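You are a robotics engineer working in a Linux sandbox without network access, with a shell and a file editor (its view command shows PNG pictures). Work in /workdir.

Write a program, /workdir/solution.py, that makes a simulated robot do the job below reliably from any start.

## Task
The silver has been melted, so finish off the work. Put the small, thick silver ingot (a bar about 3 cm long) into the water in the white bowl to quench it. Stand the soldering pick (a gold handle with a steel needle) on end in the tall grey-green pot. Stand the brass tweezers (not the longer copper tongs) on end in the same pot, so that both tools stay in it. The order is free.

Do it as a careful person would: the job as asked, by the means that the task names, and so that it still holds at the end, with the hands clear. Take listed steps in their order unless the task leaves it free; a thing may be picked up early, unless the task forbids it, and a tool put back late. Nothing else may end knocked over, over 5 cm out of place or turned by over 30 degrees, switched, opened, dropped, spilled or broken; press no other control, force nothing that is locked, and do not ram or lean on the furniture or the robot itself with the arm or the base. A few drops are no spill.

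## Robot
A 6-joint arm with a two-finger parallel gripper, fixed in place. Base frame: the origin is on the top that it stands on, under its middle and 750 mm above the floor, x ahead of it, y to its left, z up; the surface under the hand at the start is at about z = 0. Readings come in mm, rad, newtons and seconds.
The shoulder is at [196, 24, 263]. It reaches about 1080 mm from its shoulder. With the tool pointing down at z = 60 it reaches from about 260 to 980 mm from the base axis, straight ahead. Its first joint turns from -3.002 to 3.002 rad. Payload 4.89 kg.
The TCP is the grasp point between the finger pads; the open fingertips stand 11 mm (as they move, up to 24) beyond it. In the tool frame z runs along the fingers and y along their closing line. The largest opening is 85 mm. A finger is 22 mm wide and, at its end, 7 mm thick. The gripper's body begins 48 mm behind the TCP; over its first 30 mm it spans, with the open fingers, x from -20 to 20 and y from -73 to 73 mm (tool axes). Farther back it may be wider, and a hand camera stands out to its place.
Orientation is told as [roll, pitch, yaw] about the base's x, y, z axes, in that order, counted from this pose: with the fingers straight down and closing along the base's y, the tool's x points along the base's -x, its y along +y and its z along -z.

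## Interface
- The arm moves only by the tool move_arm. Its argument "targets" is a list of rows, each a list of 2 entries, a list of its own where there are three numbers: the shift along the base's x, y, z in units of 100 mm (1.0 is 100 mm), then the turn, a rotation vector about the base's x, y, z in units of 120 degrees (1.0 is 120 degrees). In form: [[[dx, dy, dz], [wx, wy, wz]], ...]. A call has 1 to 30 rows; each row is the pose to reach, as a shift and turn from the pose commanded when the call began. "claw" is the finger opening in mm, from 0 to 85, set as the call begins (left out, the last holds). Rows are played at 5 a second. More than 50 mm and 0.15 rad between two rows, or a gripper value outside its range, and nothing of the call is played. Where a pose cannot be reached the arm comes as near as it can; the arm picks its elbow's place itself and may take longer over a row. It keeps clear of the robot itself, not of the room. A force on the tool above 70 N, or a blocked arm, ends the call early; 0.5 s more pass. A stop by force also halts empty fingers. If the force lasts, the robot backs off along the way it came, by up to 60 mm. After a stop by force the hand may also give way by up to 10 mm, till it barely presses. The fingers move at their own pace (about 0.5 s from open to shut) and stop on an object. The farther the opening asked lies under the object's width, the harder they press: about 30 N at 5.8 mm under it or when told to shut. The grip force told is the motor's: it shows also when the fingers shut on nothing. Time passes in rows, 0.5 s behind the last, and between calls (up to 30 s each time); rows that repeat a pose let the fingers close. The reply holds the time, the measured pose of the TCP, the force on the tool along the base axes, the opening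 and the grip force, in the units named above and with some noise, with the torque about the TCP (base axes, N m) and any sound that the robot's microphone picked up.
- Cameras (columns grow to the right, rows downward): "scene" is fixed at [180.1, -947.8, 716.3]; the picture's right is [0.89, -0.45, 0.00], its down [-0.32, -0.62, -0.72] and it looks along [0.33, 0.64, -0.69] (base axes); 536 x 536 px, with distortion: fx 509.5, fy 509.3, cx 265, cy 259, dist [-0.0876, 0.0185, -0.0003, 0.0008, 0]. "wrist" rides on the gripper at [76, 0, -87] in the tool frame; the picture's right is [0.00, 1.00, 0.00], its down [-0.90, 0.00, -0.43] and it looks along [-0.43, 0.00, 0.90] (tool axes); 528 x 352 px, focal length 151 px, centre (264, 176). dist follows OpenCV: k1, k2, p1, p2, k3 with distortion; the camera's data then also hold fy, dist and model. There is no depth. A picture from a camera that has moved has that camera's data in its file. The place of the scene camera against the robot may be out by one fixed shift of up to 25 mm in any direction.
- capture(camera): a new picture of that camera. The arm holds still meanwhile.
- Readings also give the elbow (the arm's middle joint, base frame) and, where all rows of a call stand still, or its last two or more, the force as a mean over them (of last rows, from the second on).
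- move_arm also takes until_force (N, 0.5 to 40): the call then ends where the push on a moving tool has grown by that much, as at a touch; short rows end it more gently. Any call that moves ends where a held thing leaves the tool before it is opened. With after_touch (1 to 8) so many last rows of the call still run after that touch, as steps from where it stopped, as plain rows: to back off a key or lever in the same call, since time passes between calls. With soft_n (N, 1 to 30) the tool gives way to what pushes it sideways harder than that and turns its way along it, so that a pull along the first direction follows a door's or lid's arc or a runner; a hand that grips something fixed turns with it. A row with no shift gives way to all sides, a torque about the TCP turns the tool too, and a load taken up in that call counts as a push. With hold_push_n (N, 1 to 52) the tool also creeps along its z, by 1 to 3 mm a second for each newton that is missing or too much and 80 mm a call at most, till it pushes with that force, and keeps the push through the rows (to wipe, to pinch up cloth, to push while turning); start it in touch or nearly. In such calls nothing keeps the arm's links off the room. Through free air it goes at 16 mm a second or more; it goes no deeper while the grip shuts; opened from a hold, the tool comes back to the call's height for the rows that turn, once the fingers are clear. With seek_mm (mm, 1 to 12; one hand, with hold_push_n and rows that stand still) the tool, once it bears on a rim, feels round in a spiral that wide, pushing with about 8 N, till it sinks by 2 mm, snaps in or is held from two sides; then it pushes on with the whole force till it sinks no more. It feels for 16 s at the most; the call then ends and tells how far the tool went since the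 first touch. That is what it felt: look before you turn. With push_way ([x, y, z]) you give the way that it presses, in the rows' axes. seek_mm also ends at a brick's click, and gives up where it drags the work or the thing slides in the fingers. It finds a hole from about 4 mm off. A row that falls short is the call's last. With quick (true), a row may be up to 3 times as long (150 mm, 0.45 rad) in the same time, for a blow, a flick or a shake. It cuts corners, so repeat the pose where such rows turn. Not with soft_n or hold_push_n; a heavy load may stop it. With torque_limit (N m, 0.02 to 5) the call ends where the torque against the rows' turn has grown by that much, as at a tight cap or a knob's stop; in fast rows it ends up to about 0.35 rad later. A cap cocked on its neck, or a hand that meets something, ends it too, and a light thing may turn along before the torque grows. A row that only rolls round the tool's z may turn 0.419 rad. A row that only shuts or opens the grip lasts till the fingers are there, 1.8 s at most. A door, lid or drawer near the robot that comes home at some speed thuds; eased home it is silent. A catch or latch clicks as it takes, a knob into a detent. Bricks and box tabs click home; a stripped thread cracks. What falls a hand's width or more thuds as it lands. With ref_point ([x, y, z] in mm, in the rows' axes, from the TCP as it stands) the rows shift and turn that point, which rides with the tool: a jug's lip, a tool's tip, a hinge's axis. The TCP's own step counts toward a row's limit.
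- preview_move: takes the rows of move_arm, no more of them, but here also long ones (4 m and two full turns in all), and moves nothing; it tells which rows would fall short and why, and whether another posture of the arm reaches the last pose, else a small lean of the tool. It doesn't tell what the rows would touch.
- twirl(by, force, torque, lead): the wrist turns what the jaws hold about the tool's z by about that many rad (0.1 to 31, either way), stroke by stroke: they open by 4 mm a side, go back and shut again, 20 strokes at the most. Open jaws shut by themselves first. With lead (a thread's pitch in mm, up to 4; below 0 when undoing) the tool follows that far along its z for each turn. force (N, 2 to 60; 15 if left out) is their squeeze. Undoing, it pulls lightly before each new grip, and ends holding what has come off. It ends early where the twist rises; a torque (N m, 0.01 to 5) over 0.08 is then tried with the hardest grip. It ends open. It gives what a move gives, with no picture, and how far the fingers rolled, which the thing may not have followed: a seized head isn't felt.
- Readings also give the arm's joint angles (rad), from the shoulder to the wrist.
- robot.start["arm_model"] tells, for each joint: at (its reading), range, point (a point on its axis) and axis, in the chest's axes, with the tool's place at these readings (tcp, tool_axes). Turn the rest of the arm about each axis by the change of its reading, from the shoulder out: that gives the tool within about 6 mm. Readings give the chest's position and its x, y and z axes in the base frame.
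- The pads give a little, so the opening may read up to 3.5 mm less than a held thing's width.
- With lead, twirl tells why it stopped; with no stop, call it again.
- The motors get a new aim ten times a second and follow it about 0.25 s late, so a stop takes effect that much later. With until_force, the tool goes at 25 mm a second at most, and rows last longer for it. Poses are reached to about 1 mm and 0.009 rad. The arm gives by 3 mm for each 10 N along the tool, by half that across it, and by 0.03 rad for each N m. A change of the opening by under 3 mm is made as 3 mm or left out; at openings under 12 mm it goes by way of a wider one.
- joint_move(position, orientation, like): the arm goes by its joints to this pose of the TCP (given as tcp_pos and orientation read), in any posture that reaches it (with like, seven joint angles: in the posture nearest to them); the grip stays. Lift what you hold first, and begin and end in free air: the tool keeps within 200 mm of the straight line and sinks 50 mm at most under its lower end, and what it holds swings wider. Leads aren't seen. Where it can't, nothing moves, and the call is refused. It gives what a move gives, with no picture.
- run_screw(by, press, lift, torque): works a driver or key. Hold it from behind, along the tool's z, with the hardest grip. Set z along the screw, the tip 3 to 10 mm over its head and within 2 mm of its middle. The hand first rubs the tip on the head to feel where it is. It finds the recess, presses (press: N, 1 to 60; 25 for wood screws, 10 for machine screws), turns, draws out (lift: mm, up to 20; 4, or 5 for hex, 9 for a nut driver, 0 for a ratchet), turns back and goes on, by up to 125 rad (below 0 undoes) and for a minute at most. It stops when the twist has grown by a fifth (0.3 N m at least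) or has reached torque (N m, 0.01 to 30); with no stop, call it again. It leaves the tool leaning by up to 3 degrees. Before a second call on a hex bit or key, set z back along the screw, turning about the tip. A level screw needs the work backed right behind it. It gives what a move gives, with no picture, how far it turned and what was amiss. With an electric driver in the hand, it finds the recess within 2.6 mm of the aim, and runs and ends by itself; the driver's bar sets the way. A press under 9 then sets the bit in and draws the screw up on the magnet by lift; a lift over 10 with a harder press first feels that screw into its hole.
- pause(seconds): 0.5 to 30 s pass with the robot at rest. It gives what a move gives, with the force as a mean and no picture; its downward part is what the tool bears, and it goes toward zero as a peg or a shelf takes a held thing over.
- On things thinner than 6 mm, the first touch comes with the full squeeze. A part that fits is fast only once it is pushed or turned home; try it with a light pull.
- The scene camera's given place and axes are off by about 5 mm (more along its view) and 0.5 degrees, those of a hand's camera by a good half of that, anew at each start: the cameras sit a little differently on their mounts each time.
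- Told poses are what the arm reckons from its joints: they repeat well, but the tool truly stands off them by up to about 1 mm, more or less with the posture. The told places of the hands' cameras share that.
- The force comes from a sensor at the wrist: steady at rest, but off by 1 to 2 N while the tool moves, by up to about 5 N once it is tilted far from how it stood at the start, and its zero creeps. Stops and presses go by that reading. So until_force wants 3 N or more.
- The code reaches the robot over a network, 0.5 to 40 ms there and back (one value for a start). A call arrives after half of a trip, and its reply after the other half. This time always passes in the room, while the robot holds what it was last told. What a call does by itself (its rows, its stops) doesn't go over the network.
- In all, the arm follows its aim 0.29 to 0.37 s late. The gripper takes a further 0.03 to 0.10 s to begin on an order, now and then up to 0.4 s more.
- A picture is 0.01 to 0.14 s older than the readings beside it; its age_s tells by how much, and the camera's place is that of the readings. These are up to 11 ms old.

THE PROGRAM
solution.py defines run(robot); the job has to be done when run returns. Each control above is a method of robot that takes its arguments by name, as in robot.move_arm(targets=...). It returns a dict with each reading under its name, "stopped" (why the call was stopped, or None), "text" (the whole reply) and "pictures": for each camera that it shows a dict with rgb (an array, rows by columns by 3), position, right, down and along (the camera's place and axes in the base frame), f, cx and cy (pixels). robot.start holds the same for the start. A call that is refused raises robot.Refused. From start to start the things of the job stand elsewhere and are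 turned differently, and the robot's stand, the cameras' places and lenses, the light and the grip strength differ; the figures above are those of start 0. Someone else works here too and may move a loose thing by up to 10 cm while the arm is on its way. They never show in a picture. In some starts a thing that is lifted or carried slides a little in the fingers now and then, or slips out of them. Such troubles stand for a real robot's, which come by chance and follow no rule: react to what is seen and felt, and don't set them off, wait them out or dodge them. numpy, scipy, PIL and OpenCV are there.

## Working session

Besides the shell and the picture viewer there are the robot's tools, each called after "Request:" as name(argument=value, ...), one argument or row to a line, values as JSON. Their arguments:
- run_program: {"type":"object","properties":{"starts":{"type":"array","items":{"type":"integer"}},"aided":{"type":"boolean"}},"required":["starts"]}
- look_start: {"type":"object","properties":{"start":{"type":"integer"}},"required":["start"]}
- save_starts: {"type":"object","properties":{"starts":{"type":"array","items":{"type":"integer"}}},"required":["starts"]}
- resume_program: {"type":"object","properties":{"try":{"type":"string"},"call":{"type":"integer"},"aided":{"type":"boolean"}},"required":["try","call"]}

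Start 0 reads:
t: 0.0
tcp_pos: [269.2, -410.3, 400.0]
orientation: [-0.002, 0.0, -0.002]
ft_force: [0.0, 0.0, 0.0]
moment: [0.0, 0.0, 0.0]
opening: 85.1
gripper_force: 0.1
joint angles: [-1.393, -0.117, 0.0, 1.798, 1.684, 1.573, -1.393]
elbow: [58.2, 49.9, 684.9]
chest position: [0.0, 0.1, 263.0]
chest axes: [[1.0, 0.0, 0.0], [0.0, 1.0, 0.0], [0.0, 0.0, 1.0]]
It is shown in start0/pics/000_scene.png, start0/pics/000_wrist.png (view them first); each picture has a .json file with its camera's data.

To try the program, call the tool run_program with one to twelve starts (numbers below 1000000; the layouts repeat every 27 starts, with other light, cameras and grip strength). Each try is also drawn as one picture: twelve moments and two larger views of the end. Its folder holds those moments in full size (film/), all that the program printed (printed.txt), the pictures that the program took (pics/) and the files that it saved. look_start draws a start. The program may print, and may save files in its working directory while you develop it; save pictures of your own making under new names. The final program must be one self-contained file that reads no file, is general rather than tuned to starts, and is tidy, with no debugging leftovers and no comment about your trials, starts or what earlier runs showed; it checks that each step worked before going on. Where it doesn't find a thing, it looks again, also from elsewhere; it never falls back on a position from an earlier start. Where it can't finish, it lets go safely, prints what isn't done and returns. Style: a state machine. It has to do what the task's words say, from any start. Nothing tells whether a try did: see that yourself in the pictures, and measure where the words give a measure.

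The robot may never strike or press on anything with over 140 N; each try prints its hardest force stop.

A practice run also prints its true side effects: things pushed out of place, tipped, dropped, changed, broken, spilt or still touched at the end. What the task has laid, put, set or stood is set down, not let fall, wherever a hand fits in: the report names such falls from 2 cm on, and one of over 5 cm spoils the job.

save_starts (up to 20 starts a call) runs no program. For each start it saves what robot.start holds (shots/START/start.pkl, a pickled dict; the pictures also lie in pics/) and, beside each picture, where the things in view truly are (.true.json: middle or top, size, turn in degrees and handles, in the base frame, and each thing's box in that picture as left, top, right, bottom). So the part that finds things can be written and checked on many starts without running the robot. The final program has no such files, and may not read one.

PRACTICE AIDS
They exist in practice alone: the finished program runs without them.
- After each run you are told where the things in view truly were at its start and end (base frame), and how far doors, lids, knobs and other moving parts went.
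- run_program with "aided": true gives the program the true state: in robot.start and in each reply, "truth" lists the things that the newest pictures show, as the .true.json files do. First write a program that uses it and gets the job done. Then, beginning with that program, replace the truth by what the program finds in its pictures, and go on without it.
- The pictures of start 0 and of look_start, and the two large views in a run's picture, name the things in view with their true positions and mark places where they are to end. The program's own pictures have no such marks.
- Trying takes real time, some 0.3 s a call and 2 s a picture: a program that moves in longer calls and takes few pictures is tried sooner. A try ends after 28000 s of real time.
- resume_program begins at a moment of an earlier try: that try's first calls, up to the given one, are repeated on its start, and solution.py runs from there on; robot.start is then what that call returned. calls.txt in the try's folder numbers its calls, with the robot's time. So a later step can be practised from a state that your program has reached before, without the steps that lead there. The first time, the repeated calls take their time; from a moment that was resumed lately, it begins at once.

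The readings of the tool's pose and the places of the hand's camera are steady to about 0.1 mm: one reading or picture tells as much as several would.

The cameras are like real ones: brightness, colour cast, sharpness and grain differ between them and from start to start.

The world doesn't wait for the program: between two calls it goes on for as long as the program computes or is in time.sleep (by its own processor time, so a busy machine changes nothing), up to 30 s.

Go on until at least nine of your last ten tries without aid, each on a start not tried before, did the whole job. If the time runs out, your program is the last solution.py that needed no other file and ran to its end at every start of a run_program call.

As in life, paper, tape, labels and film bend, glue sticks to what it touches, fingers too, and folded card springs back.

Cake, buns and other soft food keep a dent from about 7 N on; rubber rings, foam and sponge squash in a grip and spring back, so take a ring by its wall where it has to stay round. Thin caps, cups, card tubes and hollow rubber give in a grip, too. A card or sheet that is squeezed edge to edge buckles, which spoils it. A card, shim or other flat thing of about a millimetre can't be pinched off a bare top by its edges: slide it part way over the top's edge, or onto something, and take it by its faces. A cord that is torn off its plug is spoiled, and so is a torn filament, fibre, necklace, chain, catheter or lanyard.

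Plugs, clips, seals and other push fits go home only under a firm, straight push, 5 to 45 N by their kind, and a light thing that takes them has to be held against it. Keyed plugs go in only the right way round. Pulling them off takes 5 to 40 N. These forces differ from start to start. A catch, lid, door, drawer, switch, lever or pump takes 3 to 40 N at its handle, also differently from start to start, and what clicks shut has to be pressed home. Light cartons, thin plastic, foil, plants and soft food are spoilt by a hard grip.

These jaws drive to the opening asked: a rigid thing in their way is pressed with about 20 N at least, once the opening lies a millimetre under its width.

```bash
cd /workdir; ls -laR . | head -50; cat start0/pics/*.json; nproc; free -g; python3 -c "import cv2, scipy, numpy; print(cv2.__version__, scipy.__version__, numpy.__version__)"; pip list 2>/dev/null
```

```text
.:
total 16
drwxr-xr-x  4 agent agent 4096 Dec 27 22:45 .
drwxr-xr-x 22 root  root  4096 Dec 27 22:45 ..
drwxr-xr-x  2 agent agent 4096 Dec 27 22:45 pics
drwxr-xr-x  3 agent agent 4096 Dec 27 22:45 start0

./pics:
total 8
drwxr-xr-x 2 agent agent 4096 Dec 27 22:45 .
drwxr-xr-x 4 agent agent 4096 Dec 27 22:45 ..

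./start0:
total 12
drwxr-xr-x 3 agent agent 4096 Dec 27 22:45 .
drwxr-xr-x 4 agent agent 4096 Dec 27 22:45 ..
drwxr-xr-x 2 agent agent 4096 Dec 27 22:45 pics

./start0/pics:
total 716
drwxr-xr-x 2 agent agent   4096 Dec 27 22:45 .
drwxr-xr-x 3 agent agent   4096 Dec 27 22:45 ..
-rw-r--r-- 1 agent agent    272 Jan  1  1970 000_scene.json
-rw-r--r-- 1 agent agent 448652 Jan  1  1970 000_scene.png
-rw-r--r-- 1 agent agent    192 Jan  1  1970 000_wrist.json
-rw-r--r-- 1 agent agent 264300 Jan  1  1970 000_wrist.png
{"position": [180.1, -947.8, 716.3], "right": [0.8907, -0.4546, 0.0], "down": [-0.3159, -0.619, -0.719], "along": [0.3269, 0.6405, -0.695], "f": 509.5, "cx": 265.0, "cy": 259.0, "fy": 509.3, "dist": [-0.0876, 0.0185, -0.0003, 0.0008, 0], "model": "radial", "age_s": 0.054}{"position": [193.0, -409.5, 487.2], "right": [0.003, 1.0, -0.0027], "down": [0.9019, -0.0015, 0.432], "along": [0.432, -0.0037, -0.9019], "f": 151.4, "cx": 264.0, "cy": 176.0, "age_s": 0.048}2
               total        used        free      shared  buff/cache   available
Mem:               3           0           3           0           0           3
Swap:              0           0           0
4.12.0 1.16.1 2.3.5
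```

View /workdir/start0/pics/000_scene.png

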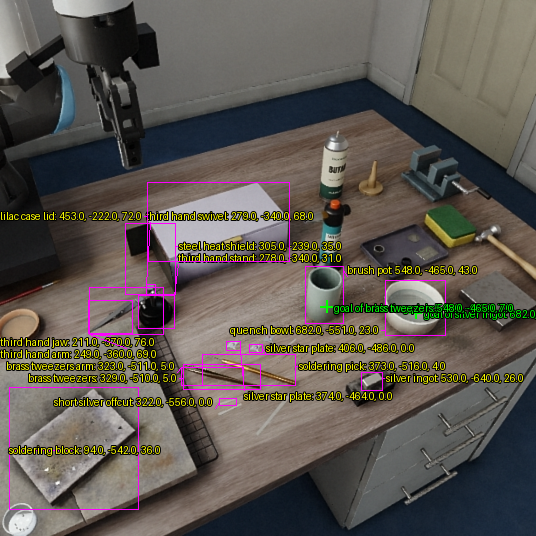

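View /workdir/start0/pics/000_wrist.png

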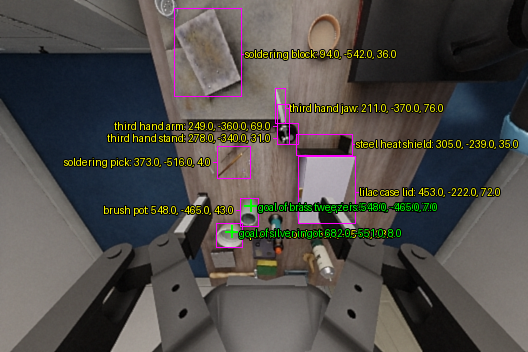

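Request:
save_starts(
  starts=[0,1,2,3,4,5,6,7,8,9,10,11,12,13,14,15,16,17,18,19],
)

```text
shots/0: start.pkl, pics/000_scene.true.json, pics/000_wrist.true.json
shots/1: start.pkl, pics/000_scene.true.json, pics/000_wrist.true.json
shots/2: start.pkl, pics/000_scene.true.json, pics/000_wrist.true.json
shots/3: start.pkl, pics/000_scene.true.json, pics/000_wrist.true.json
shots/4: start.pkl, pics/000_scene.true.json, pics/000_wrist.true.json
shots/5: start.pkl, pics/000_scene.true.json, pics/000_wrist.true.json
shots/6: start.pkl, pics/000_scene.true.json, pics/000_wrist.true.json
shots/7: start.pkl, pics/000_scene.true.json, pics/000_wrist.true.json
shots/8: start.pkl, pics/000_scene.true.json, pics/000_wrist.true.json
shots/9: start.pkl, pics/000_scene.true.json, pics/000_wrist.true.json
shots/10: start.pkl, pics/000_scene.true.json, pics/000_wrist.true.json
shots/11: start.pkl, pics/000_scene.true.json, pics/000_wrist.true.json
shots/12: start.pkl, pics/000_scene.true.json, pics/000_wrist.true.json
shots/13: start.pkl, pics/000_scene.true.json, pics/000_wrist.true.json
shots/14: start.pkl, pics/000_scene.true.json, pics/000_wrist.true.json
shots/15: start.pkl, pics/000_scene.true.json, pics/000_wrist.true.json
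shots/16: start.pkl, pics/000_scene.true.json, pics/000_wrist.true.json
shots/17: start.pkl, pics/000_scene.true.json, pics/000_wrist.true.json
shots/18: start.pkl, pics/000_scene.true.json, pics/000_wrist.true.json
shots/19: start.pkl, pics/000_scene.true.json, pics/000_wrist.true.json
```

Request:
save_starts(
  starts=[20,21,22,23,24,25,26,27,28,29,30,31,32,33,34,35,36,37,38,39],
)

```text
shots/20: start.pkl, pics/000_scene.true.json, pics/000_wrist.true.json
shots/21: start.pkl, pics/000_scene.true.json, pics/000_wrist.true.json
shots/22: start.pkl, pics/000_scene.true.json, pics/000_wrist.true.json
shots/23: start.pkl, pics/000_scene.true.json, pics/000_wrist.true.json
shots/24: start.pkl, pics/000_scene.true.json, pics/000_wrist.true.json
shots/25: start.pkl, pics/000_scene.true.json, pics/000_wrist.true.json
shots/26: start.pkl, pics/000_scene.true.json, pics/000_wrist.true.json
shots/27: start.pkl, pics/000_scene.true.json, pics/000_wrist.true.json
shots/28: start.pkl, pics/000_scene.true.json, pics/000_wrist.true.json
shots/29: start.pkl, pics/000_scene.true.json, pics/000_wrist.true.json
shots/30: start.pkl, pics/000_scene.true.json, pics/000_wrist.true.json
shots/31: start.pkl, pics/000_scene.true.json, pics/000_wrist.true.json
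shots/32: start.pkl, pics/000_scene.true.json, pics/000_wrist.true.json
shots/33: start.pkl, pics/000_scene.true.json, pics/000_wrist.true.json
shots/34: start.pkl, pics/000_scene.true.json, pics/000_wrist.true.json
shots/35: start.pkl, pics/000_scene.true.json, pics/000_wrist.true.json
shots/36: start.pkl, pics/000_scene.true.json, pics/000_wrist.true.json
shots/37: start.pkl, pics/000_scene.true.json, pics/000_wrist.true.json
shots/38: start.pkl, pics/000_scene.true.json, pics/000_wrist.true.json
shots/39: start.pkl, pics/000_scene.true.json, pics/000_wrist.true.json
```

```bash
cd /workdir; mkdir -p tmp; cat > tmp/mont.py <<'E'
import pickle,cv2,numpy as np,json
for g in range(5):
    ims=[]
    for i in range(g*6,g*6+6):
        s=pickle.load(open(f'shots/{i}/start.pkl','rb'))
        im=s['scene']['rgb'][:,:,::-1].copy()
        im=cv2.resize(im,(600,600*im.shape[0]//im.shape[1]),interpolation=cv2.INTER_CUBIC)
        cv2.putText(im,str(i),(5,25),0,0.9,(0,255,255),2)
        ims.append(im)
    cv2.imwrite(f'tmp/m{g}.png',np.vstack([np.hstack(ims[:3]),np.hstack(ims[3:])]))
for i in range(40):
    s=pickle.load(open(f'shots/{i}/start.pkl','rb'))
    t=json.load(open(f'shots/{i}/pics/000_scene.true.json'))['things']
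    d={x['name']:x for x in t}
    print(i,s['tcp_pos'],s['scene']['position'],s['scene']['f'],s['scene']['rgb'].shape,s['wrist']['f'],s['wrist']['rgb'].shape)
    for n in ['silver ingot','quench bowl','brush pot','soldering pick','brass tweezers']:
        x=d.get(n)
        print('    ',n,x and (x['centre'],x['size'],x['yaw'],x['tilt']))
E
python3 tmp/mont.py
```

```text
Traceback (most recent call last):
  File "/workdir/tmp/mont.py", line 6, in <module>
    im=s['scene']['rgb'][:,:,::-1].copy()
       ~^^^^^^^^^
KeyError: 'scene'
```

View /workdir/tmp/m0.png

```text
The path /workdir/tmp/m0.png does not exist. Please provide a valid path.
```

```bash
cd /workdir; sed -i "s/s\['scene'\]/s['pictures']['scene']/g; s/s\['wrist'\]/s['pictures']['wrist']/g" tmp/mont.py; python3 tmp/mont.py
```

```text
0 [269.2, -410.3, 400.0] [ 180.1 -947.8  716.3] 509.5 (536, 536, 3) 151.4 (352, 528, 3)
     silver ingot ([530.0, -640.0, 26.0], [30.0, 14.0, 12.0], 0.0, 0)
     quench bowl ([682.0, -551.0, 23.0], [104.0, 101.0, 46.0], -72.0, 0)
     brush pot ([548.0, -465.0, 43.0], [58.0, 58.0, 85.0], -98.0, 0)
     soldering pick ([373.0, -516.0, 4.0], [166.0, 8.0, 8.0], 133.0, 0)
     brass tweezers ([329.0, -510.0, 5.0], [134.0, 6.0, 10.0], 136.0, 0)
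1 [587.4, -247.7, 302.6] [ 909.3 -460.5  808.2] 549.1 (536, 536, 3) 151.4 (352, 528, 3)
     silver ingot ([480.0, -640.0, 26.0], [30.0, 14.0, 12.0], 0.0, 0)
     quench bowl ([653.0, -627.0, 23.0], [104.0, 101.0, 46.0], -111.0, 0)
     brush pot ([493.0, -474.0, 43.0], [58.0, 58.0, 85.0], -138.0, 0)
     soldering pick ([323.0, -516.0, 4.0], [166.0, 8.0, 8.0], 133.0, 0)
     brass tweezers ([279.0, -510.0, 5.0], [134.0, 6.0, 10.0], 136.0, 0)
2 [122.5, -451.0, 345.5] [ 860.4 -312.2  717.1] 505.1 (536, 536, 3) 151.4 (352, 528, 3)
     silver ingot ([430.0, -640.0, 26.0], [30.0, 14.0, 12.0], 0.0, 0)
     quench bowl ([467.0, -482.0, 23.0], [104.0, 101.0, 46.0], 4.0, 0)
     brush pot ([313.0, -339.0, 43.0], [58.0, 58.0, 85.0], -105.0, 0)
     soldering pick ([273.0, -516.0, 4.0], [166.0, 8.0, 8.0], 133.0, 0)
     brass tweezers ([229.0, -510.0, 5.0], [134.0, 6.0, 10.0], 136.0, 0)
3 [397.7, -294.8, 381.8] [ 216.2 -880.3  765.1] 579.5 (536, 536, 3) 151.4 (352, 528, 3)
     silver ingot ([480.0, -640.0, 26.0], [30.0, 14.0, 12.0], 0.0, 0)
     quench bowl ([501.0, -500.0, 23.0], [104.0, 101.0, 46.0], -46.0, 0)
     brush pot ([436.0, -355.0, 43.0], [58.0, 58.0, 85.0], -93.0, 0)
     soldering pick ([323.0, -516.0, 4.0], [166.0, 8.0, 8.0], 133.0, 0)
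     brass tweezers ([279.0, -510.0, 5.0], [134.0, 6.0, 10.0], 136.0, 0)
4 [288.4, -347.0, 315.0] [  31.7 -850.9  701.4] 531.9 (536, 536, 3) 151.4 (352, 528, 3)
     silver ingot ([530.0, -640.0, 26.0], [30.0, 14.0, 12.0], 0.0, 0)
     quench bowl ([658.0, -576.0, 23.0], [104.0, 101.0, 46.0], 96.0, 0)
     brush pot ([497.0, -557.0, 43.0], [58.0, 58.0, 85.0], -79.0, 0)
     soldering pick ([373.0, -516.0, 4.0], [166.0, 8.0, 8.0], 133.0, 0)
     brass tweezers ([329.0, -510.0, 5.0], [134.0, 6.0, 10.0], 136.0, 0)
5 [542.1, -154.1, 329.9] [ -13.  -584.2  814.7] 599.0 (536, 536, 3) 151.4 (352, 528, 3)
     silver ingot ([480.0, -640.0, 26.0], [30.0, 14.0, 12.0], 0.0, 0)
     quench bowl ([548.0, -534.0, 23.0], [104.0, 101.0, 46.0], 68.0, 0)
     brush pot ([429.0, -499.0, 43.0], [58.0, 58.0, 85.0], 108.0, 1)
     soldering pick ([323.0, -516.0, 4.0], [166.0, 8.0, 8.0], 133.0, 0)
     brass tweezers ([279.0, -510.0, 5.0], [134.0, 6.0, 10.0], 136.0, 0)
6 [418.0, -432.6, 344.8] [631.8  -1.9 744.8] 519.2 (536, 536, 3) 151.4 (352, 528, 3)
     silver ingot ([480.0, -640.0, 26.0], [30.0, 14.0, 12.0], 0.0, 0)
     quench bowl ([609.0, -560.0, 23.0], [104.0, 101.0, 46.0], 69.0, 0)
     brush pot ([487.0, -468.0, 43.0], [58.0, 58.0, 85.0], -24.0, 0)
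     soldering pick ([323.0, -516.0, 4.0], [166.0, 8.0, 8.0], 133.0, 0)
     brass tweezers ([279.0, -510.0, 5.0], [134.0, 6.0, 10.0], 136.0, 0)
7 [41.1, -453.0, 345.0] [  269.1 -1050.8   711.1] 442.5 (536, 536, 3) 151.4 (352, 528, 3)
     silver ingot ([480.0, -640.0, 26.0], [30.0, 14.0, 12.0], 0.0, 0)
     quench bowl ([648.0, -563.0, 23.0], [104.0, 101.0, 46.0], 20.0, 0)
     brush pot ([456.0, -416.0, 43.0], [58.0, 58.0, 85.0], 170.0, 0)
     soldering pick ([323.0, -516.0, 4.0], [166.0, 8.0, 8.0], 133.0, 0)
     brass tweezers ([279.0, -510.0, 5.0], [134.0, 6.0, 10.0], 136.0, 0)
8 [227.3, -541.8, 309.5] [1022.8 -772.1  658. ] 530.2 (536, 536, 3) 151.4 (352, 528, 3)
     silver ingot ([480.0, -640.0, 26.0], [30.0, 14.0, 12.0], 0.0, 0)
     quench bowl ([632.0, -636.0, 23.0], [104.0, 101.0, 46.0], -150.0, 0)
     brush pot ([316.0, -380.0, 43.0], [58.0, 58.0, 85.0], -27.0, 0)
     soldering pick ([323.0, -516.0, 4.0], [166.0, 8.0, 8.0], 133.0, 0)
     brass tweezers ([279.0, -510.0, 5.0], [134.0, 6.0, 10.0], 136.0, 0)
9 [39.3, -641.9, 343.0] [  397.8 -1060.8   766.9] 430.2 (536, 536, 3) 151.4 (352, 528, 3)
     silver ingot ([480.0, -640.0, 26.0], [30.0, 14.0, 12.0], 0.0, 0)
     quench bowl ([624.0, -640.0, 23.0], [104.0, 101.0, 46.0], 161.0, 0)
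     brush pot ([419.0, -433.0, 43.0], [58.0, 58.0, 85.0], -176.0, 0)
     soldering pick ([323.0, -516.0, 4.0], [166.0, 8.0, 8.0], 133.0, 0)
     brass tweezers ([279.0, -510.0, 5.0], [134.0, 6.0, 10.0], 136.0, 0)
10 [302.2, -343.0, 370.4] [  179.5 -1050.    621.5] 504.6 (536, 536, 3) 151.4 (352, 528, 3)
     silver ingot ([430.0, -640.0, 26.0], [30.0, 14.0, 12.0], 0.0, 0)
     quench bowl ([570.0, -624.0, 23.0], [104.0, 101.0, 46.0], 163.0, 0)
     brush pot ([390.0, -395.0, 43.0], [58.0, 58.0, 85.0], -141.0, 0)
     soldering pick ([273.0, -516.0, 4.0], [166.0, 8.0, 8.0], 133.0, 0)
     brass tweezers ([229.0, -510.0, 5.0], [134.0, 6.0, 10.0], 136.0, 0)
11 [41.6, -471.4, 395.4] [  459.8 -1108.9   661.1] 484.1 (536, 536, 3) 151.4 (352, 528, 3)
     silver ingot ([480.0, -640.0, 26.0], [30.0, 14.0, 12.0], 0.0, 0)
     quench bowl ([613.0, -613.0, 23.0], [104.0, 101.0, 46.0], -28.0, 0)
     brush pot ([460.0, -445.0, 43.0], [58.0, 58.0, 85.0], -99.0, 0)
     soldering pick ([323.0, -516.0, 4.0], [166.0, 8.0, 8.0], 133.0, 0)
     brass tweezers ([279.0, -510.0, 5.0], [134.0, 6.0, 10.0], 136.0, 0)
12 [106.9, -447.0, 302.7] [683.4 -74.6 806.9] 481.3 (536, 536, 3) 151.4 (352, 528, 3)
     silver ingot ([480.0, -640.0, 26.0], [30.0, 14.0, 12.0], 0.0, 0)
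     quench bowl ([654.0, -634.0, 23.0], [104.0, 101.0, 46.0], -83.0, 0)
     brush pot ([489.0, -479.0, 43.0], [58.0, 58.0, 85.0], 27.0, 0)
     soldering pick ([323.0, -516.0, 4.0], [166.0, 8.0, 8.0], 133.0, 0)
     brass tweezers ([279.0, -510.0, 5.0], [134.0, 6.0, 10.0], 136.0, 0)
13 [460.6, -153.2, 330.4] [  56.5 -905.5  691.4] 478.0 (536, 536, 3) 151.4 (352, 528, 3)
     silver ingot ([530.0, -640.0, 26.0], [30.0, 14.0, 12.0], 0.0, 0)
     quench bowl ([666.0, -653.0, 23.0], [104.0, 101.0, 46.0], 171.0, 0)
     brush pot ([554.0, -457.0, 43.0], [58.0, 58.0, 85.0], 62.0, 0)
     soldering pick ([373.0, -516.0, 4.0], [166.0, 8.0, 8.0], 133.0, 0)
     brass tweezers ([329.0, -510.0, 5.0], [134.0, 6.0, 10.0], 136.0, 0)
14 [-16.3, -608.1, 385.1] [ 791.5 -852.5  742.5] 543.5 (536, 536, 3) 151.4 (352, 528, 3)
     silver ingot ([530.0, -640.0, 26.0], [30.0, 14.0, 12.0], 0.0, 0)
     quench bowl ([566.0, -520.0, 23.0], [104.0, 101.0, 46.0], -31.0, 0)
     brush pot ([374.0, -407.0, 43.0], [58.0, 58.0, 85.0], 93.0, 0)
     soldering pick ([373.0, -516.0, 4.0], [166.0, 8.0, 8.0], 133.0, 0)
     brass tweezers ([329.0, -510.0, 5.0], [134.0, 6.0, 10.0], 136.0, 0)
15 [-101.3, -769.1, 297.1] [1394.7 -571.1  817.9] 670.0 (536, 536, 3) 151.4 (352, 528, 3)
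     silver ingot ([430.0, -640.0, 26.0], [30.0, 14.0, 12.0], 0.0, 0)
     quench bowl ([605.0, -583.0, 23.0], [104.0, 101.0, 46.0], -46.0, 0)
     brush pot ([332.0, -389.0, 43.0], [58.0, 58.0, 85.0], 110.0, 0)
     soldering pick ([273.0, -516.0, 4.0], [166.0, 8.0, 8.0], 133.0, 0)
     brass tweezers ([229.0, -510.0, 5.0], [134.0, 6.0, 10.0], 136.0, 0)
16 [6.6, -511.3, 341.2] [ 451.3 -996.6  767.3] 505.3 (536, 536, 3) 151.4 (352, 528, 3)
     silver ingot ([480.0, -640.0, 26.0], [30.0, 14.0, 12.0], 0.0, 0)
     quench bowl ([560.0, -538.0, 23.0], [104.0, 101.0, 46.0], 11.0, 0)
     brush pot ([421.0, -560.0, 43.0], [58.0, 58.0, 85.0], 13.0, 1)
     soldering pick ([323.0, -516.0, 4.0], [166.0, 8.0, 8.0], 133.0, 0)
     brass tweezers ([279.0, -510.0, 5.0], [134.0, 6.0, 10.0], 136.0, 0)
17 [559.0, -124.8, 336.9] [-110.4 -335.9  820.5] 590.4 (536, 536, 3) 151.4 (352, 528, 3)
     silver ingot ([430.0, -640.0, 26.0], [30.0, 14.0, 12.0], 0.0, 0)
     quench bowl ([556.0, -580.0, 23.0], [104.0, 101.0, 46.0], -58.0, 0)
     brush pot ([325.0, -388.0, 43.0], [58.0, 58.0, 85.0], -20.0, 0)
     soldering pick ([273.0, -516.0, 4.0], [166.0, 8.0, 8.0], 133.0, 0)
     brass tweezers ([229.0, -510.0, 5.0], [134.0, 6.0, 10.0], 136.0, 0)
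18 [151.9, -582.2, 366.7] [ 891.1 -355.5  800.5] 556.7 (536, 536, 3) 151.4 (352, 528, 3)
     silver ingot ([480.0, -640.0, 26.0], [30.0, 14.0, 12.0], 0.0, 0)
     quench bowl ([562.0, -534.0, 23.0], [104.0, 101.0, 46.0], 17.0, 0)
     brush pot ([324.0, -352.0, 43.0], [58.0, 58.0, 85.0], -94.0, 0)
     soldering pick ([323.0, -516.0, 4.0], [166.0, 8.0, 8.0], 133.0, 0)
     brass tweezers ([279.0, -510.0, 5.0], [134.0, 6.0, 10.0], 136.0, 0)
19 [523.7, -19.3, 299.6] [ 755.6 -715.2  847.8] 526.8 (536, 536, 3) 151.4 (352, 528, 3)
     silver ingot ([580.0, -640.0, 26.0], [30.0, 14.0, 12.0], 0.0, 0)
     quench bowl ([705.0, -549.0, 23.0], [104.0, 101.0, 46.0], 97.0, 0)
     brush pot ([554.0, -363.0, 43.0], [58.0, 58.0, 85.0], -91.0, 0)
     soldering pick ([423.0, -516.0, 4.0], [166.0, 8.0, 8.0], 133.0, 0)
     brass tweezers ([379.0, -510.0, 5.0], [134.0, 6.0, 10.0], 136.0, 0)
20 [457.6, -244.6, 301.6] [  46.1 -970.1  628.6] 524.3 (536, 536, 3) 151.4 (352, 528, 3)
     silver ingot ([430.0, -640.0, 26.0], [30.0, 14.0, 12.0], 0.0, 0)
     quench bowl ([559.0, -559.0, 23.0], [104.0, 101.0, 46.0], 87.0, 0)
     brush pot ([556.0, -450.0, 43.0], [58.0, 58.0, 85.0], 15.0, 0)
     soldering pick ([273.0, -516.0, 4.0], [166.0, 8.0, 8.0], 133.0, 0)
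     brass tweezers ([229.0, -510.0, 5.0], [134.0, 6.0, 10.0], 136.0, 0)
21 [190.6, -507.0, 354.4] [ 835.8 -378.3  809.1] 545.1 (536, 536, 3) 151.4 (352, 528, 3)
     silver ingot ([480.0, -640.0, 26.0], [30.0, 14.0, 12.0], 0.0, 0)
     quench bowl ([606.0, -573.0, 23.0], [104.0, 101.0, 46.0], 88.0, 0)
     brush pot ([467.0, -401.0, 43.0], [58.0, 58.0, 85.0], 175.0, 0)
     soldering pick ([323.0, -516.0, 4.0], [166.0, 8.0, 8.0], 133.0, 0)
     brass tweezers ([279.0, -510.0, 5.0], [134.0, 6.0, 10.0], 136.0, 0)
22 [94.5, -581.2, 368.6] [ 420.3 -979.8  806.3] 470.6 (536, 536, 3) 151.4 (352, 528, 3)
     silver ingot ([480.0, -640.0, 26.0], [30.0, 14.0, 12.0], 0.0, 0)
     quench bowl ([631.0, -549.0, 23.0], [104.0, 101.0, 46.0], 116.0, 0)
     brush pot ([486.0, -511.0, 43.0], [58.0, 58.0, 85.0], 8.0, 0)
     soldering pick ([323.0, -516.0, 4.0], [166.0, 8.0, 8.0], 133.0, 0)
     brass tweezers ([279.0, -510.0, 5.0], [134.0, 6.0, 10.0], 136.0, 0)
23 [495.9, -110.1, 342.1] [ 816.5 -758.7  735.4] 561.9 (536, 536, 3) 151.4 (352, 528, 3)
     silver ingot ([480.0, -640.0, 26.0], [30.0, 14.0, 12.0], 0.0, 0)
     quench bowl ([611.0, -584.0, 23.0], [104.0, 101.0, 46.0], -17.0, 0)
     brush pot ([445.0, -524.0, 43.0], [58.0, 58.0, 85.0], -35.0, 1)
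     soldering pick ([323.0, -516.0, 4.0], [166.0, 8.0, 8.0], 133.0, 0)
     brass tweezers ([279.0, -510.0, 5.0], [134.0, 6.0, 10.0], 136.0, 0)
24 [445.7, -423.0, 399.9] [ 982.9 -227.2  605.7] 541.8 (536, 536, 3) 151.4 (352, 528, 3)
     silver ingot ([480.0, -640.0, 26.0], [30.0, 14.0, 12.0], 0.0, 0)
     quench bowl ([607.0, -637.0, 23.0], [104.0, 101.0, 46.0], -179.0, 0)
     brush pot ([510.0, -461.0, 43.0], [58.0, 58.0, 85.0], 21.0, 0)
     soldering pick ([323.0, -516.0, 4.0], [166.0, 8.0, 8.0], 133.0, 0)
     brass tweezers ([279.0, -510.0, 5.0], [134.0, 6.0, 10.0], 136.0, 0)
25 [436.1, -157.5, 368.4] [ 272.  -970.3  710. ] 484.5 (536, 536, 3) 151.4 (352, 528, 3)
     silver ingot ([480.0, -640.0, 26.0], [30.0, 14.0, 12.0], 0.0, 0)
     quench bowl ([652.0, -565.0, 23.0], [104.0, 101.0, 46.0], -45.0, 0)
     brush pot ([389.0, -349.0, 43.0], [58.0, 58.0, 85.0], 86.0, 0)
     soldering pick ([323.0, -516.0, 4.0], [166.0, 8.0, 8.0], 133.0, 0)
     brass tweezers ([279.0, -510.0, 5.0], [134.0, 6.0, 10.0], 136.0, 0)
26 [495.3, -377.5, 393.6] [  450.2 -1030.5   664.3] 572.4 (536, 536, 3) 151.4 (352, 528, 3)
     silver ingot ([480.0, -640.0, 26.0], [30.0, 14.0, 12.0], 0.0, 0)
     quench bowl ([631.0, -546.0, 23.0], [104.0, 101.0, 46.0], -160.0, 0)
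     brush pot ([372.0, -392.0, 43.0], [58.0, 58.0, 85.0], 57.0, 0)
     soldering pick ([323.0, -516.0, 4.0], [166.0, 8.0, 8.0], 133.0, 0)
     brass tweezers ([279.0, -510.0, 5.0], [134.0, 6.0, 10.0], 136.0, 0)
27 [413.7, -190.8, 320.6] [ 887.  -230.7  808.2] 550.2 (536, 536, 3) 151.4 (352, 528, 3)
     silver ingot ([530.0, -640.0, 26.0], [30.0, 14.0, 12.0], 0.0, 0)
     quench bowl ([682.0, -551.0, 23.0], [104.0, 101.0, 46.0], -72.0, 0)
     brush pot ([548.0, -465.0, 43.0], [58.0, 58.0, 85.0], -98.0, 0)
     soldering pick ([373.0, -516.0, 4.0], [166.0, 8.0, 8.0], 133.0, 0)
     brass tweezers ([329.0, -510.0, 5.0], [134.0, 6.0, 10.0], 136.0, 0)
28 [261.9, -460.3, 368.5] [1004.7 -310.2  678.7] 574.2 (536, 536, 3) 151.4 (352, 528, 3)
     silver ingot ([480.0, -640.0, 26.0], [30.0, 14.0, 12.0], 0.0, 0)
     quench bowl ([653.0, -627.0, 23.0], [104.0, 101.0, 46.0], -111.0, 0)
     brush pot ([493.0, -474.0, 43.0], [58.0, 58.0, 85.0], -138.0, 0)
     soldering pick ([323.0, -516.0, 4.0], [166.0, 8.0, 8.0], 133.0, 0)
     brass tweezers ([279.0, -510.0, 5.0], [134.0, 6.0, 10.0], 136.0, 0)
29 [-133.3, -764.4, 276.2] [ 853.2 -263.1  765.1] 521.3 (536, 536, 3) 151.4 (352, 528, 3)
     silver ingot ([430.0, -640.0, 26.0], [30.0, 14.0, 12.0], 0.0, 0)
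     quench bowl ([467.0, -482.0, 23.0], [104.0, 101.0, 46.0], 4.0, 0)
     brush pot ([313.0, -339.0, 43.0], [58.0, 58.0, 85.0], -105.0, 0)
     soldering pick ([273.0, -516.0, 4.0], [166.0, 8.0, 8.0], 133.0, 0)
     brass tweezers ([229.0, -510.0, 5.0], [134.0, 6.0, 10.0], 136.0, 0)
30 [163.0, -540.9, 331.9] [ 974.6 -464.5  616.1] 561.4 (536, 536, 3) 151.4 (352, 528, 3)
     silver ingot ([480.0, -640.0, 26.0], [30.0, 14.0, 12.0], 0.0, 0)
     quench bowl ([501.0, -500.0, 23.0], [104.0, 101.0, 46.0], -46.0, 0)
     brush pot ([436.0, -355.0, 43.0], [58.0, 58.0, 85.0], -93.0, 0)
     soldering pick ([323.0, -516.0, 4.0], [166.0, 8.0, 8.0], 133.0, 0)
     brass tweezers ([279.0, -510.0, 5.0], [134.0, 6.0, 10.0], 136.0, 0)
31 [140.7, -551.7, 346.3] [ 619.3 -968.9  757.6] 537.7 (536, 536, 3) 151.4 (352, 528, 3)
     silver ingot ([530.0, -640.0, 26.0], [30.0, 14.0, 12.0], 0.0, 0)
     quench bowl ([658.0, -576.0, 23.0], [104.0, 101.0, 46.0], 96.0, 0)
     brush pot ([497.0, -557.0, 43.0], [58.0, 58.0, 85.0], -79.0, 0)
     soldering pick ([373.0, -516.0, 4.0], [166.0, 8.0, 8.0], 133.0, 0)
     brass tweezers ([329.0, -510.0, 5.0], [134.0, 6.0, 10.0], 136.0, 0)
32 [-51.5, -557.9, 355.5] [ 748.9 -701.7  810.7] 515.8 (536, 536, 3) 151.4 (352, 528, 3)
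     silver ingot ([480.0, -640.0, 26.0], [30.0, 14.0, 12.0], 0.0, 0)
     quench bowl ([548.0, -534.0, 23.0], [104.0, 101.0, 46.0], 68.0, 0)
     brush pot ([429.0, -499.0, 43.0], [58.0, 58.0, 85.0], 108.0, 1)
     soldering pick ([323.0, -516.0, 4.0], [166.0, 8.0, 8.0], 133.0, 0)
     brass tweezers ([279.0, -510.0, 5.0], [134.0, 6.0, 10.0], 136.0, 0)
33 [622.5, -150.1, 319.7] [ 916.6 -815.5  605.7] 568.2 (536, 536, 3) 151.4 (352, 528, 3)
     silver ingot ([480.0, -640.0, 26.0], [30.0, 14.0, 12.0], 0.0, 0)
     quench bowl ([609.0, -560.0, 23.0], [104.0, 101.0, 46.0], 69.0, 0)
     brush pot ([487.0, -468.0, 43.0], [58.0, 58.0, 85.0], -24.0, 0)
     soldering pick ([323.0, -516.0, 4.0], [166.0, 8.0, 8.0], 133.0, 0)
     brass tweezers ([279.0, -510.0, 5.0], [134.0, 6.0, 10.0], 136.0, 0)
34 [46.3, -642.6, 298.8] [785.6 -83.4 836.2] 538.9 (536, 536, 3) 151.4 (352, 528, 3)
     silver ingot ([480.0, -640.0, 26.0], [30.0, 14.0, 12.0], 0.0, 0)
     quench bowl ([648.0, -563.0, 23.0], [104.0, 101.0, 46.0], 20.0, 0)
     brush pot ([456.0, -416.0, 43.0], [58.0, 58.0, 85.0], 170.0, 0)
     soldering pick ([323.0, -516.0, 4.0], [166.0, 8.0, 8.0], 133.0, 0)
     brass tweezers ([279.0, -510.0, 5.0], [134.0, 6.0, 10.0], 136.0, 0)
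35 [392.2, -219.6, 385.1] [1079.4 -721.1 1135.4] 666.6 (536, 536, 3) 151.4 (352, 528, 3)
     silver ingot ([480.0, -640.0, 26.0], [30.0, 14.0, 12.0], 0.0, 0)
     quench bowl ([632.0, -636.0, 23.0], [104.0, 101.0, 46.0], -150.0, 0)
     brush pot ([316.0, -380.0, 43.0], [58.0, 58.0, 85.0], -27.0, 0)
     soldering pick ([323.0, -516.0, 4.0], [166.0, 8.0, 8.0], 133.0, 0)
     brass tweezers ([279.0, -510.0, 5.0], [134.0, 6.0, 10.0], 136.0, 0)
36 [-23.3, -559.9, 394.2] [491.3 241.4 611.9] 534.2 (536, 536, 3) 151.4 (352, 528, 3)
     silver ingot ([480.0, -640.0, 26.0], [30.0, 14.0, 12.0], 0.0, 0)
     quench bowl ([624.0, -640.0, 23.0], [104.0, 101.0, 46.0], 161.0, 0)
     brush pot ([419.0, -433.0, 43.0], [58.0, 58.0, 85.0], -176.0, 0)
     soldering pick ([323.0, -516.0, 4.0], [166.0, 8.0, 8.0], 133.0, 0)
     brass tweezers ([279.0, -510.0, 5.0], [134.0, 6.0, 10.0], 136.0, 0)
37 [-79.4, -772.3, 275.5] [ 782.2 -212.   887.2] 515.9 (536, 536, 3) 151.4 (352, 528, 3)
     silver ingot ([430.0, -640.0, 26.0], [30.0, 14.0, 12.0], 0.0, 0)
     quench bowl ([570.0, -624.0, 23.0], [104.0, 101.0, 46.0], 163.0, 0)
     brush pot ([390.0, -395.0, 43.0], [58.0, 58.0, 85.0], -141.0, 0)
     soldering pick ([273.0, -516.0, 4.0], [166.0, 8.0, 8.0], 133.0, 0)
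     brass tweezers ([229.0, -510.0, 5.0], [134.0, 6.0, 10.0], 136.0, 0)
38 [305.5, -381.1, 334.8] [ 108.7 -958.   690.4] 493.1 (536, 536, 3) 151.4 (352, 528, 3)
     silver ingot ([480.0, -640.0, 26.0], [30.0, 14.0, 12.0], 0.0, 0)
     quench bowl ([613.0, -613.0, 23.0], [104.0, 101.0, 46.0], -28.0, 0)
     brush pot ([460.0, -445.0, 43.0], [58.0, 58.0, 85.0], -99.0, 0)
     soldering pick ([323.0, -516.0, 4.0], [166.0, 8.0, 8.0], 133.0, 0)
     brass tweezers ([279.0, -510.0, 5.0], [134.0, 6.0, 10.0], 136.0, 0)
39 [301.5, -404.5, 377.4] [ -88.6 -550.3  776.5] 582.3 (536, 536, 3) 151.4 (352, 528, 3)
     silver ingot ([480.0, -640.0, 26.0], [30.0, 14.0, 12.0], 0.0, 0)
     quench bowl ([654.0, -634.0, 23.0], [104.0, 101.0, 46.0], -83.0, 0)
     brush pot ([489.0, -479.0, 43.0], [58.0, 58.0, 85.0], 27.0, 0)
     soldering pick ([323.0, -516.0, 4.0], [166.0, 8.0, 8.0], 133.0, 0)
     brass tweezers ([279.0, -510.0, 5.0], [134.0, 6.0, 10.0], 136.0, 0)
```

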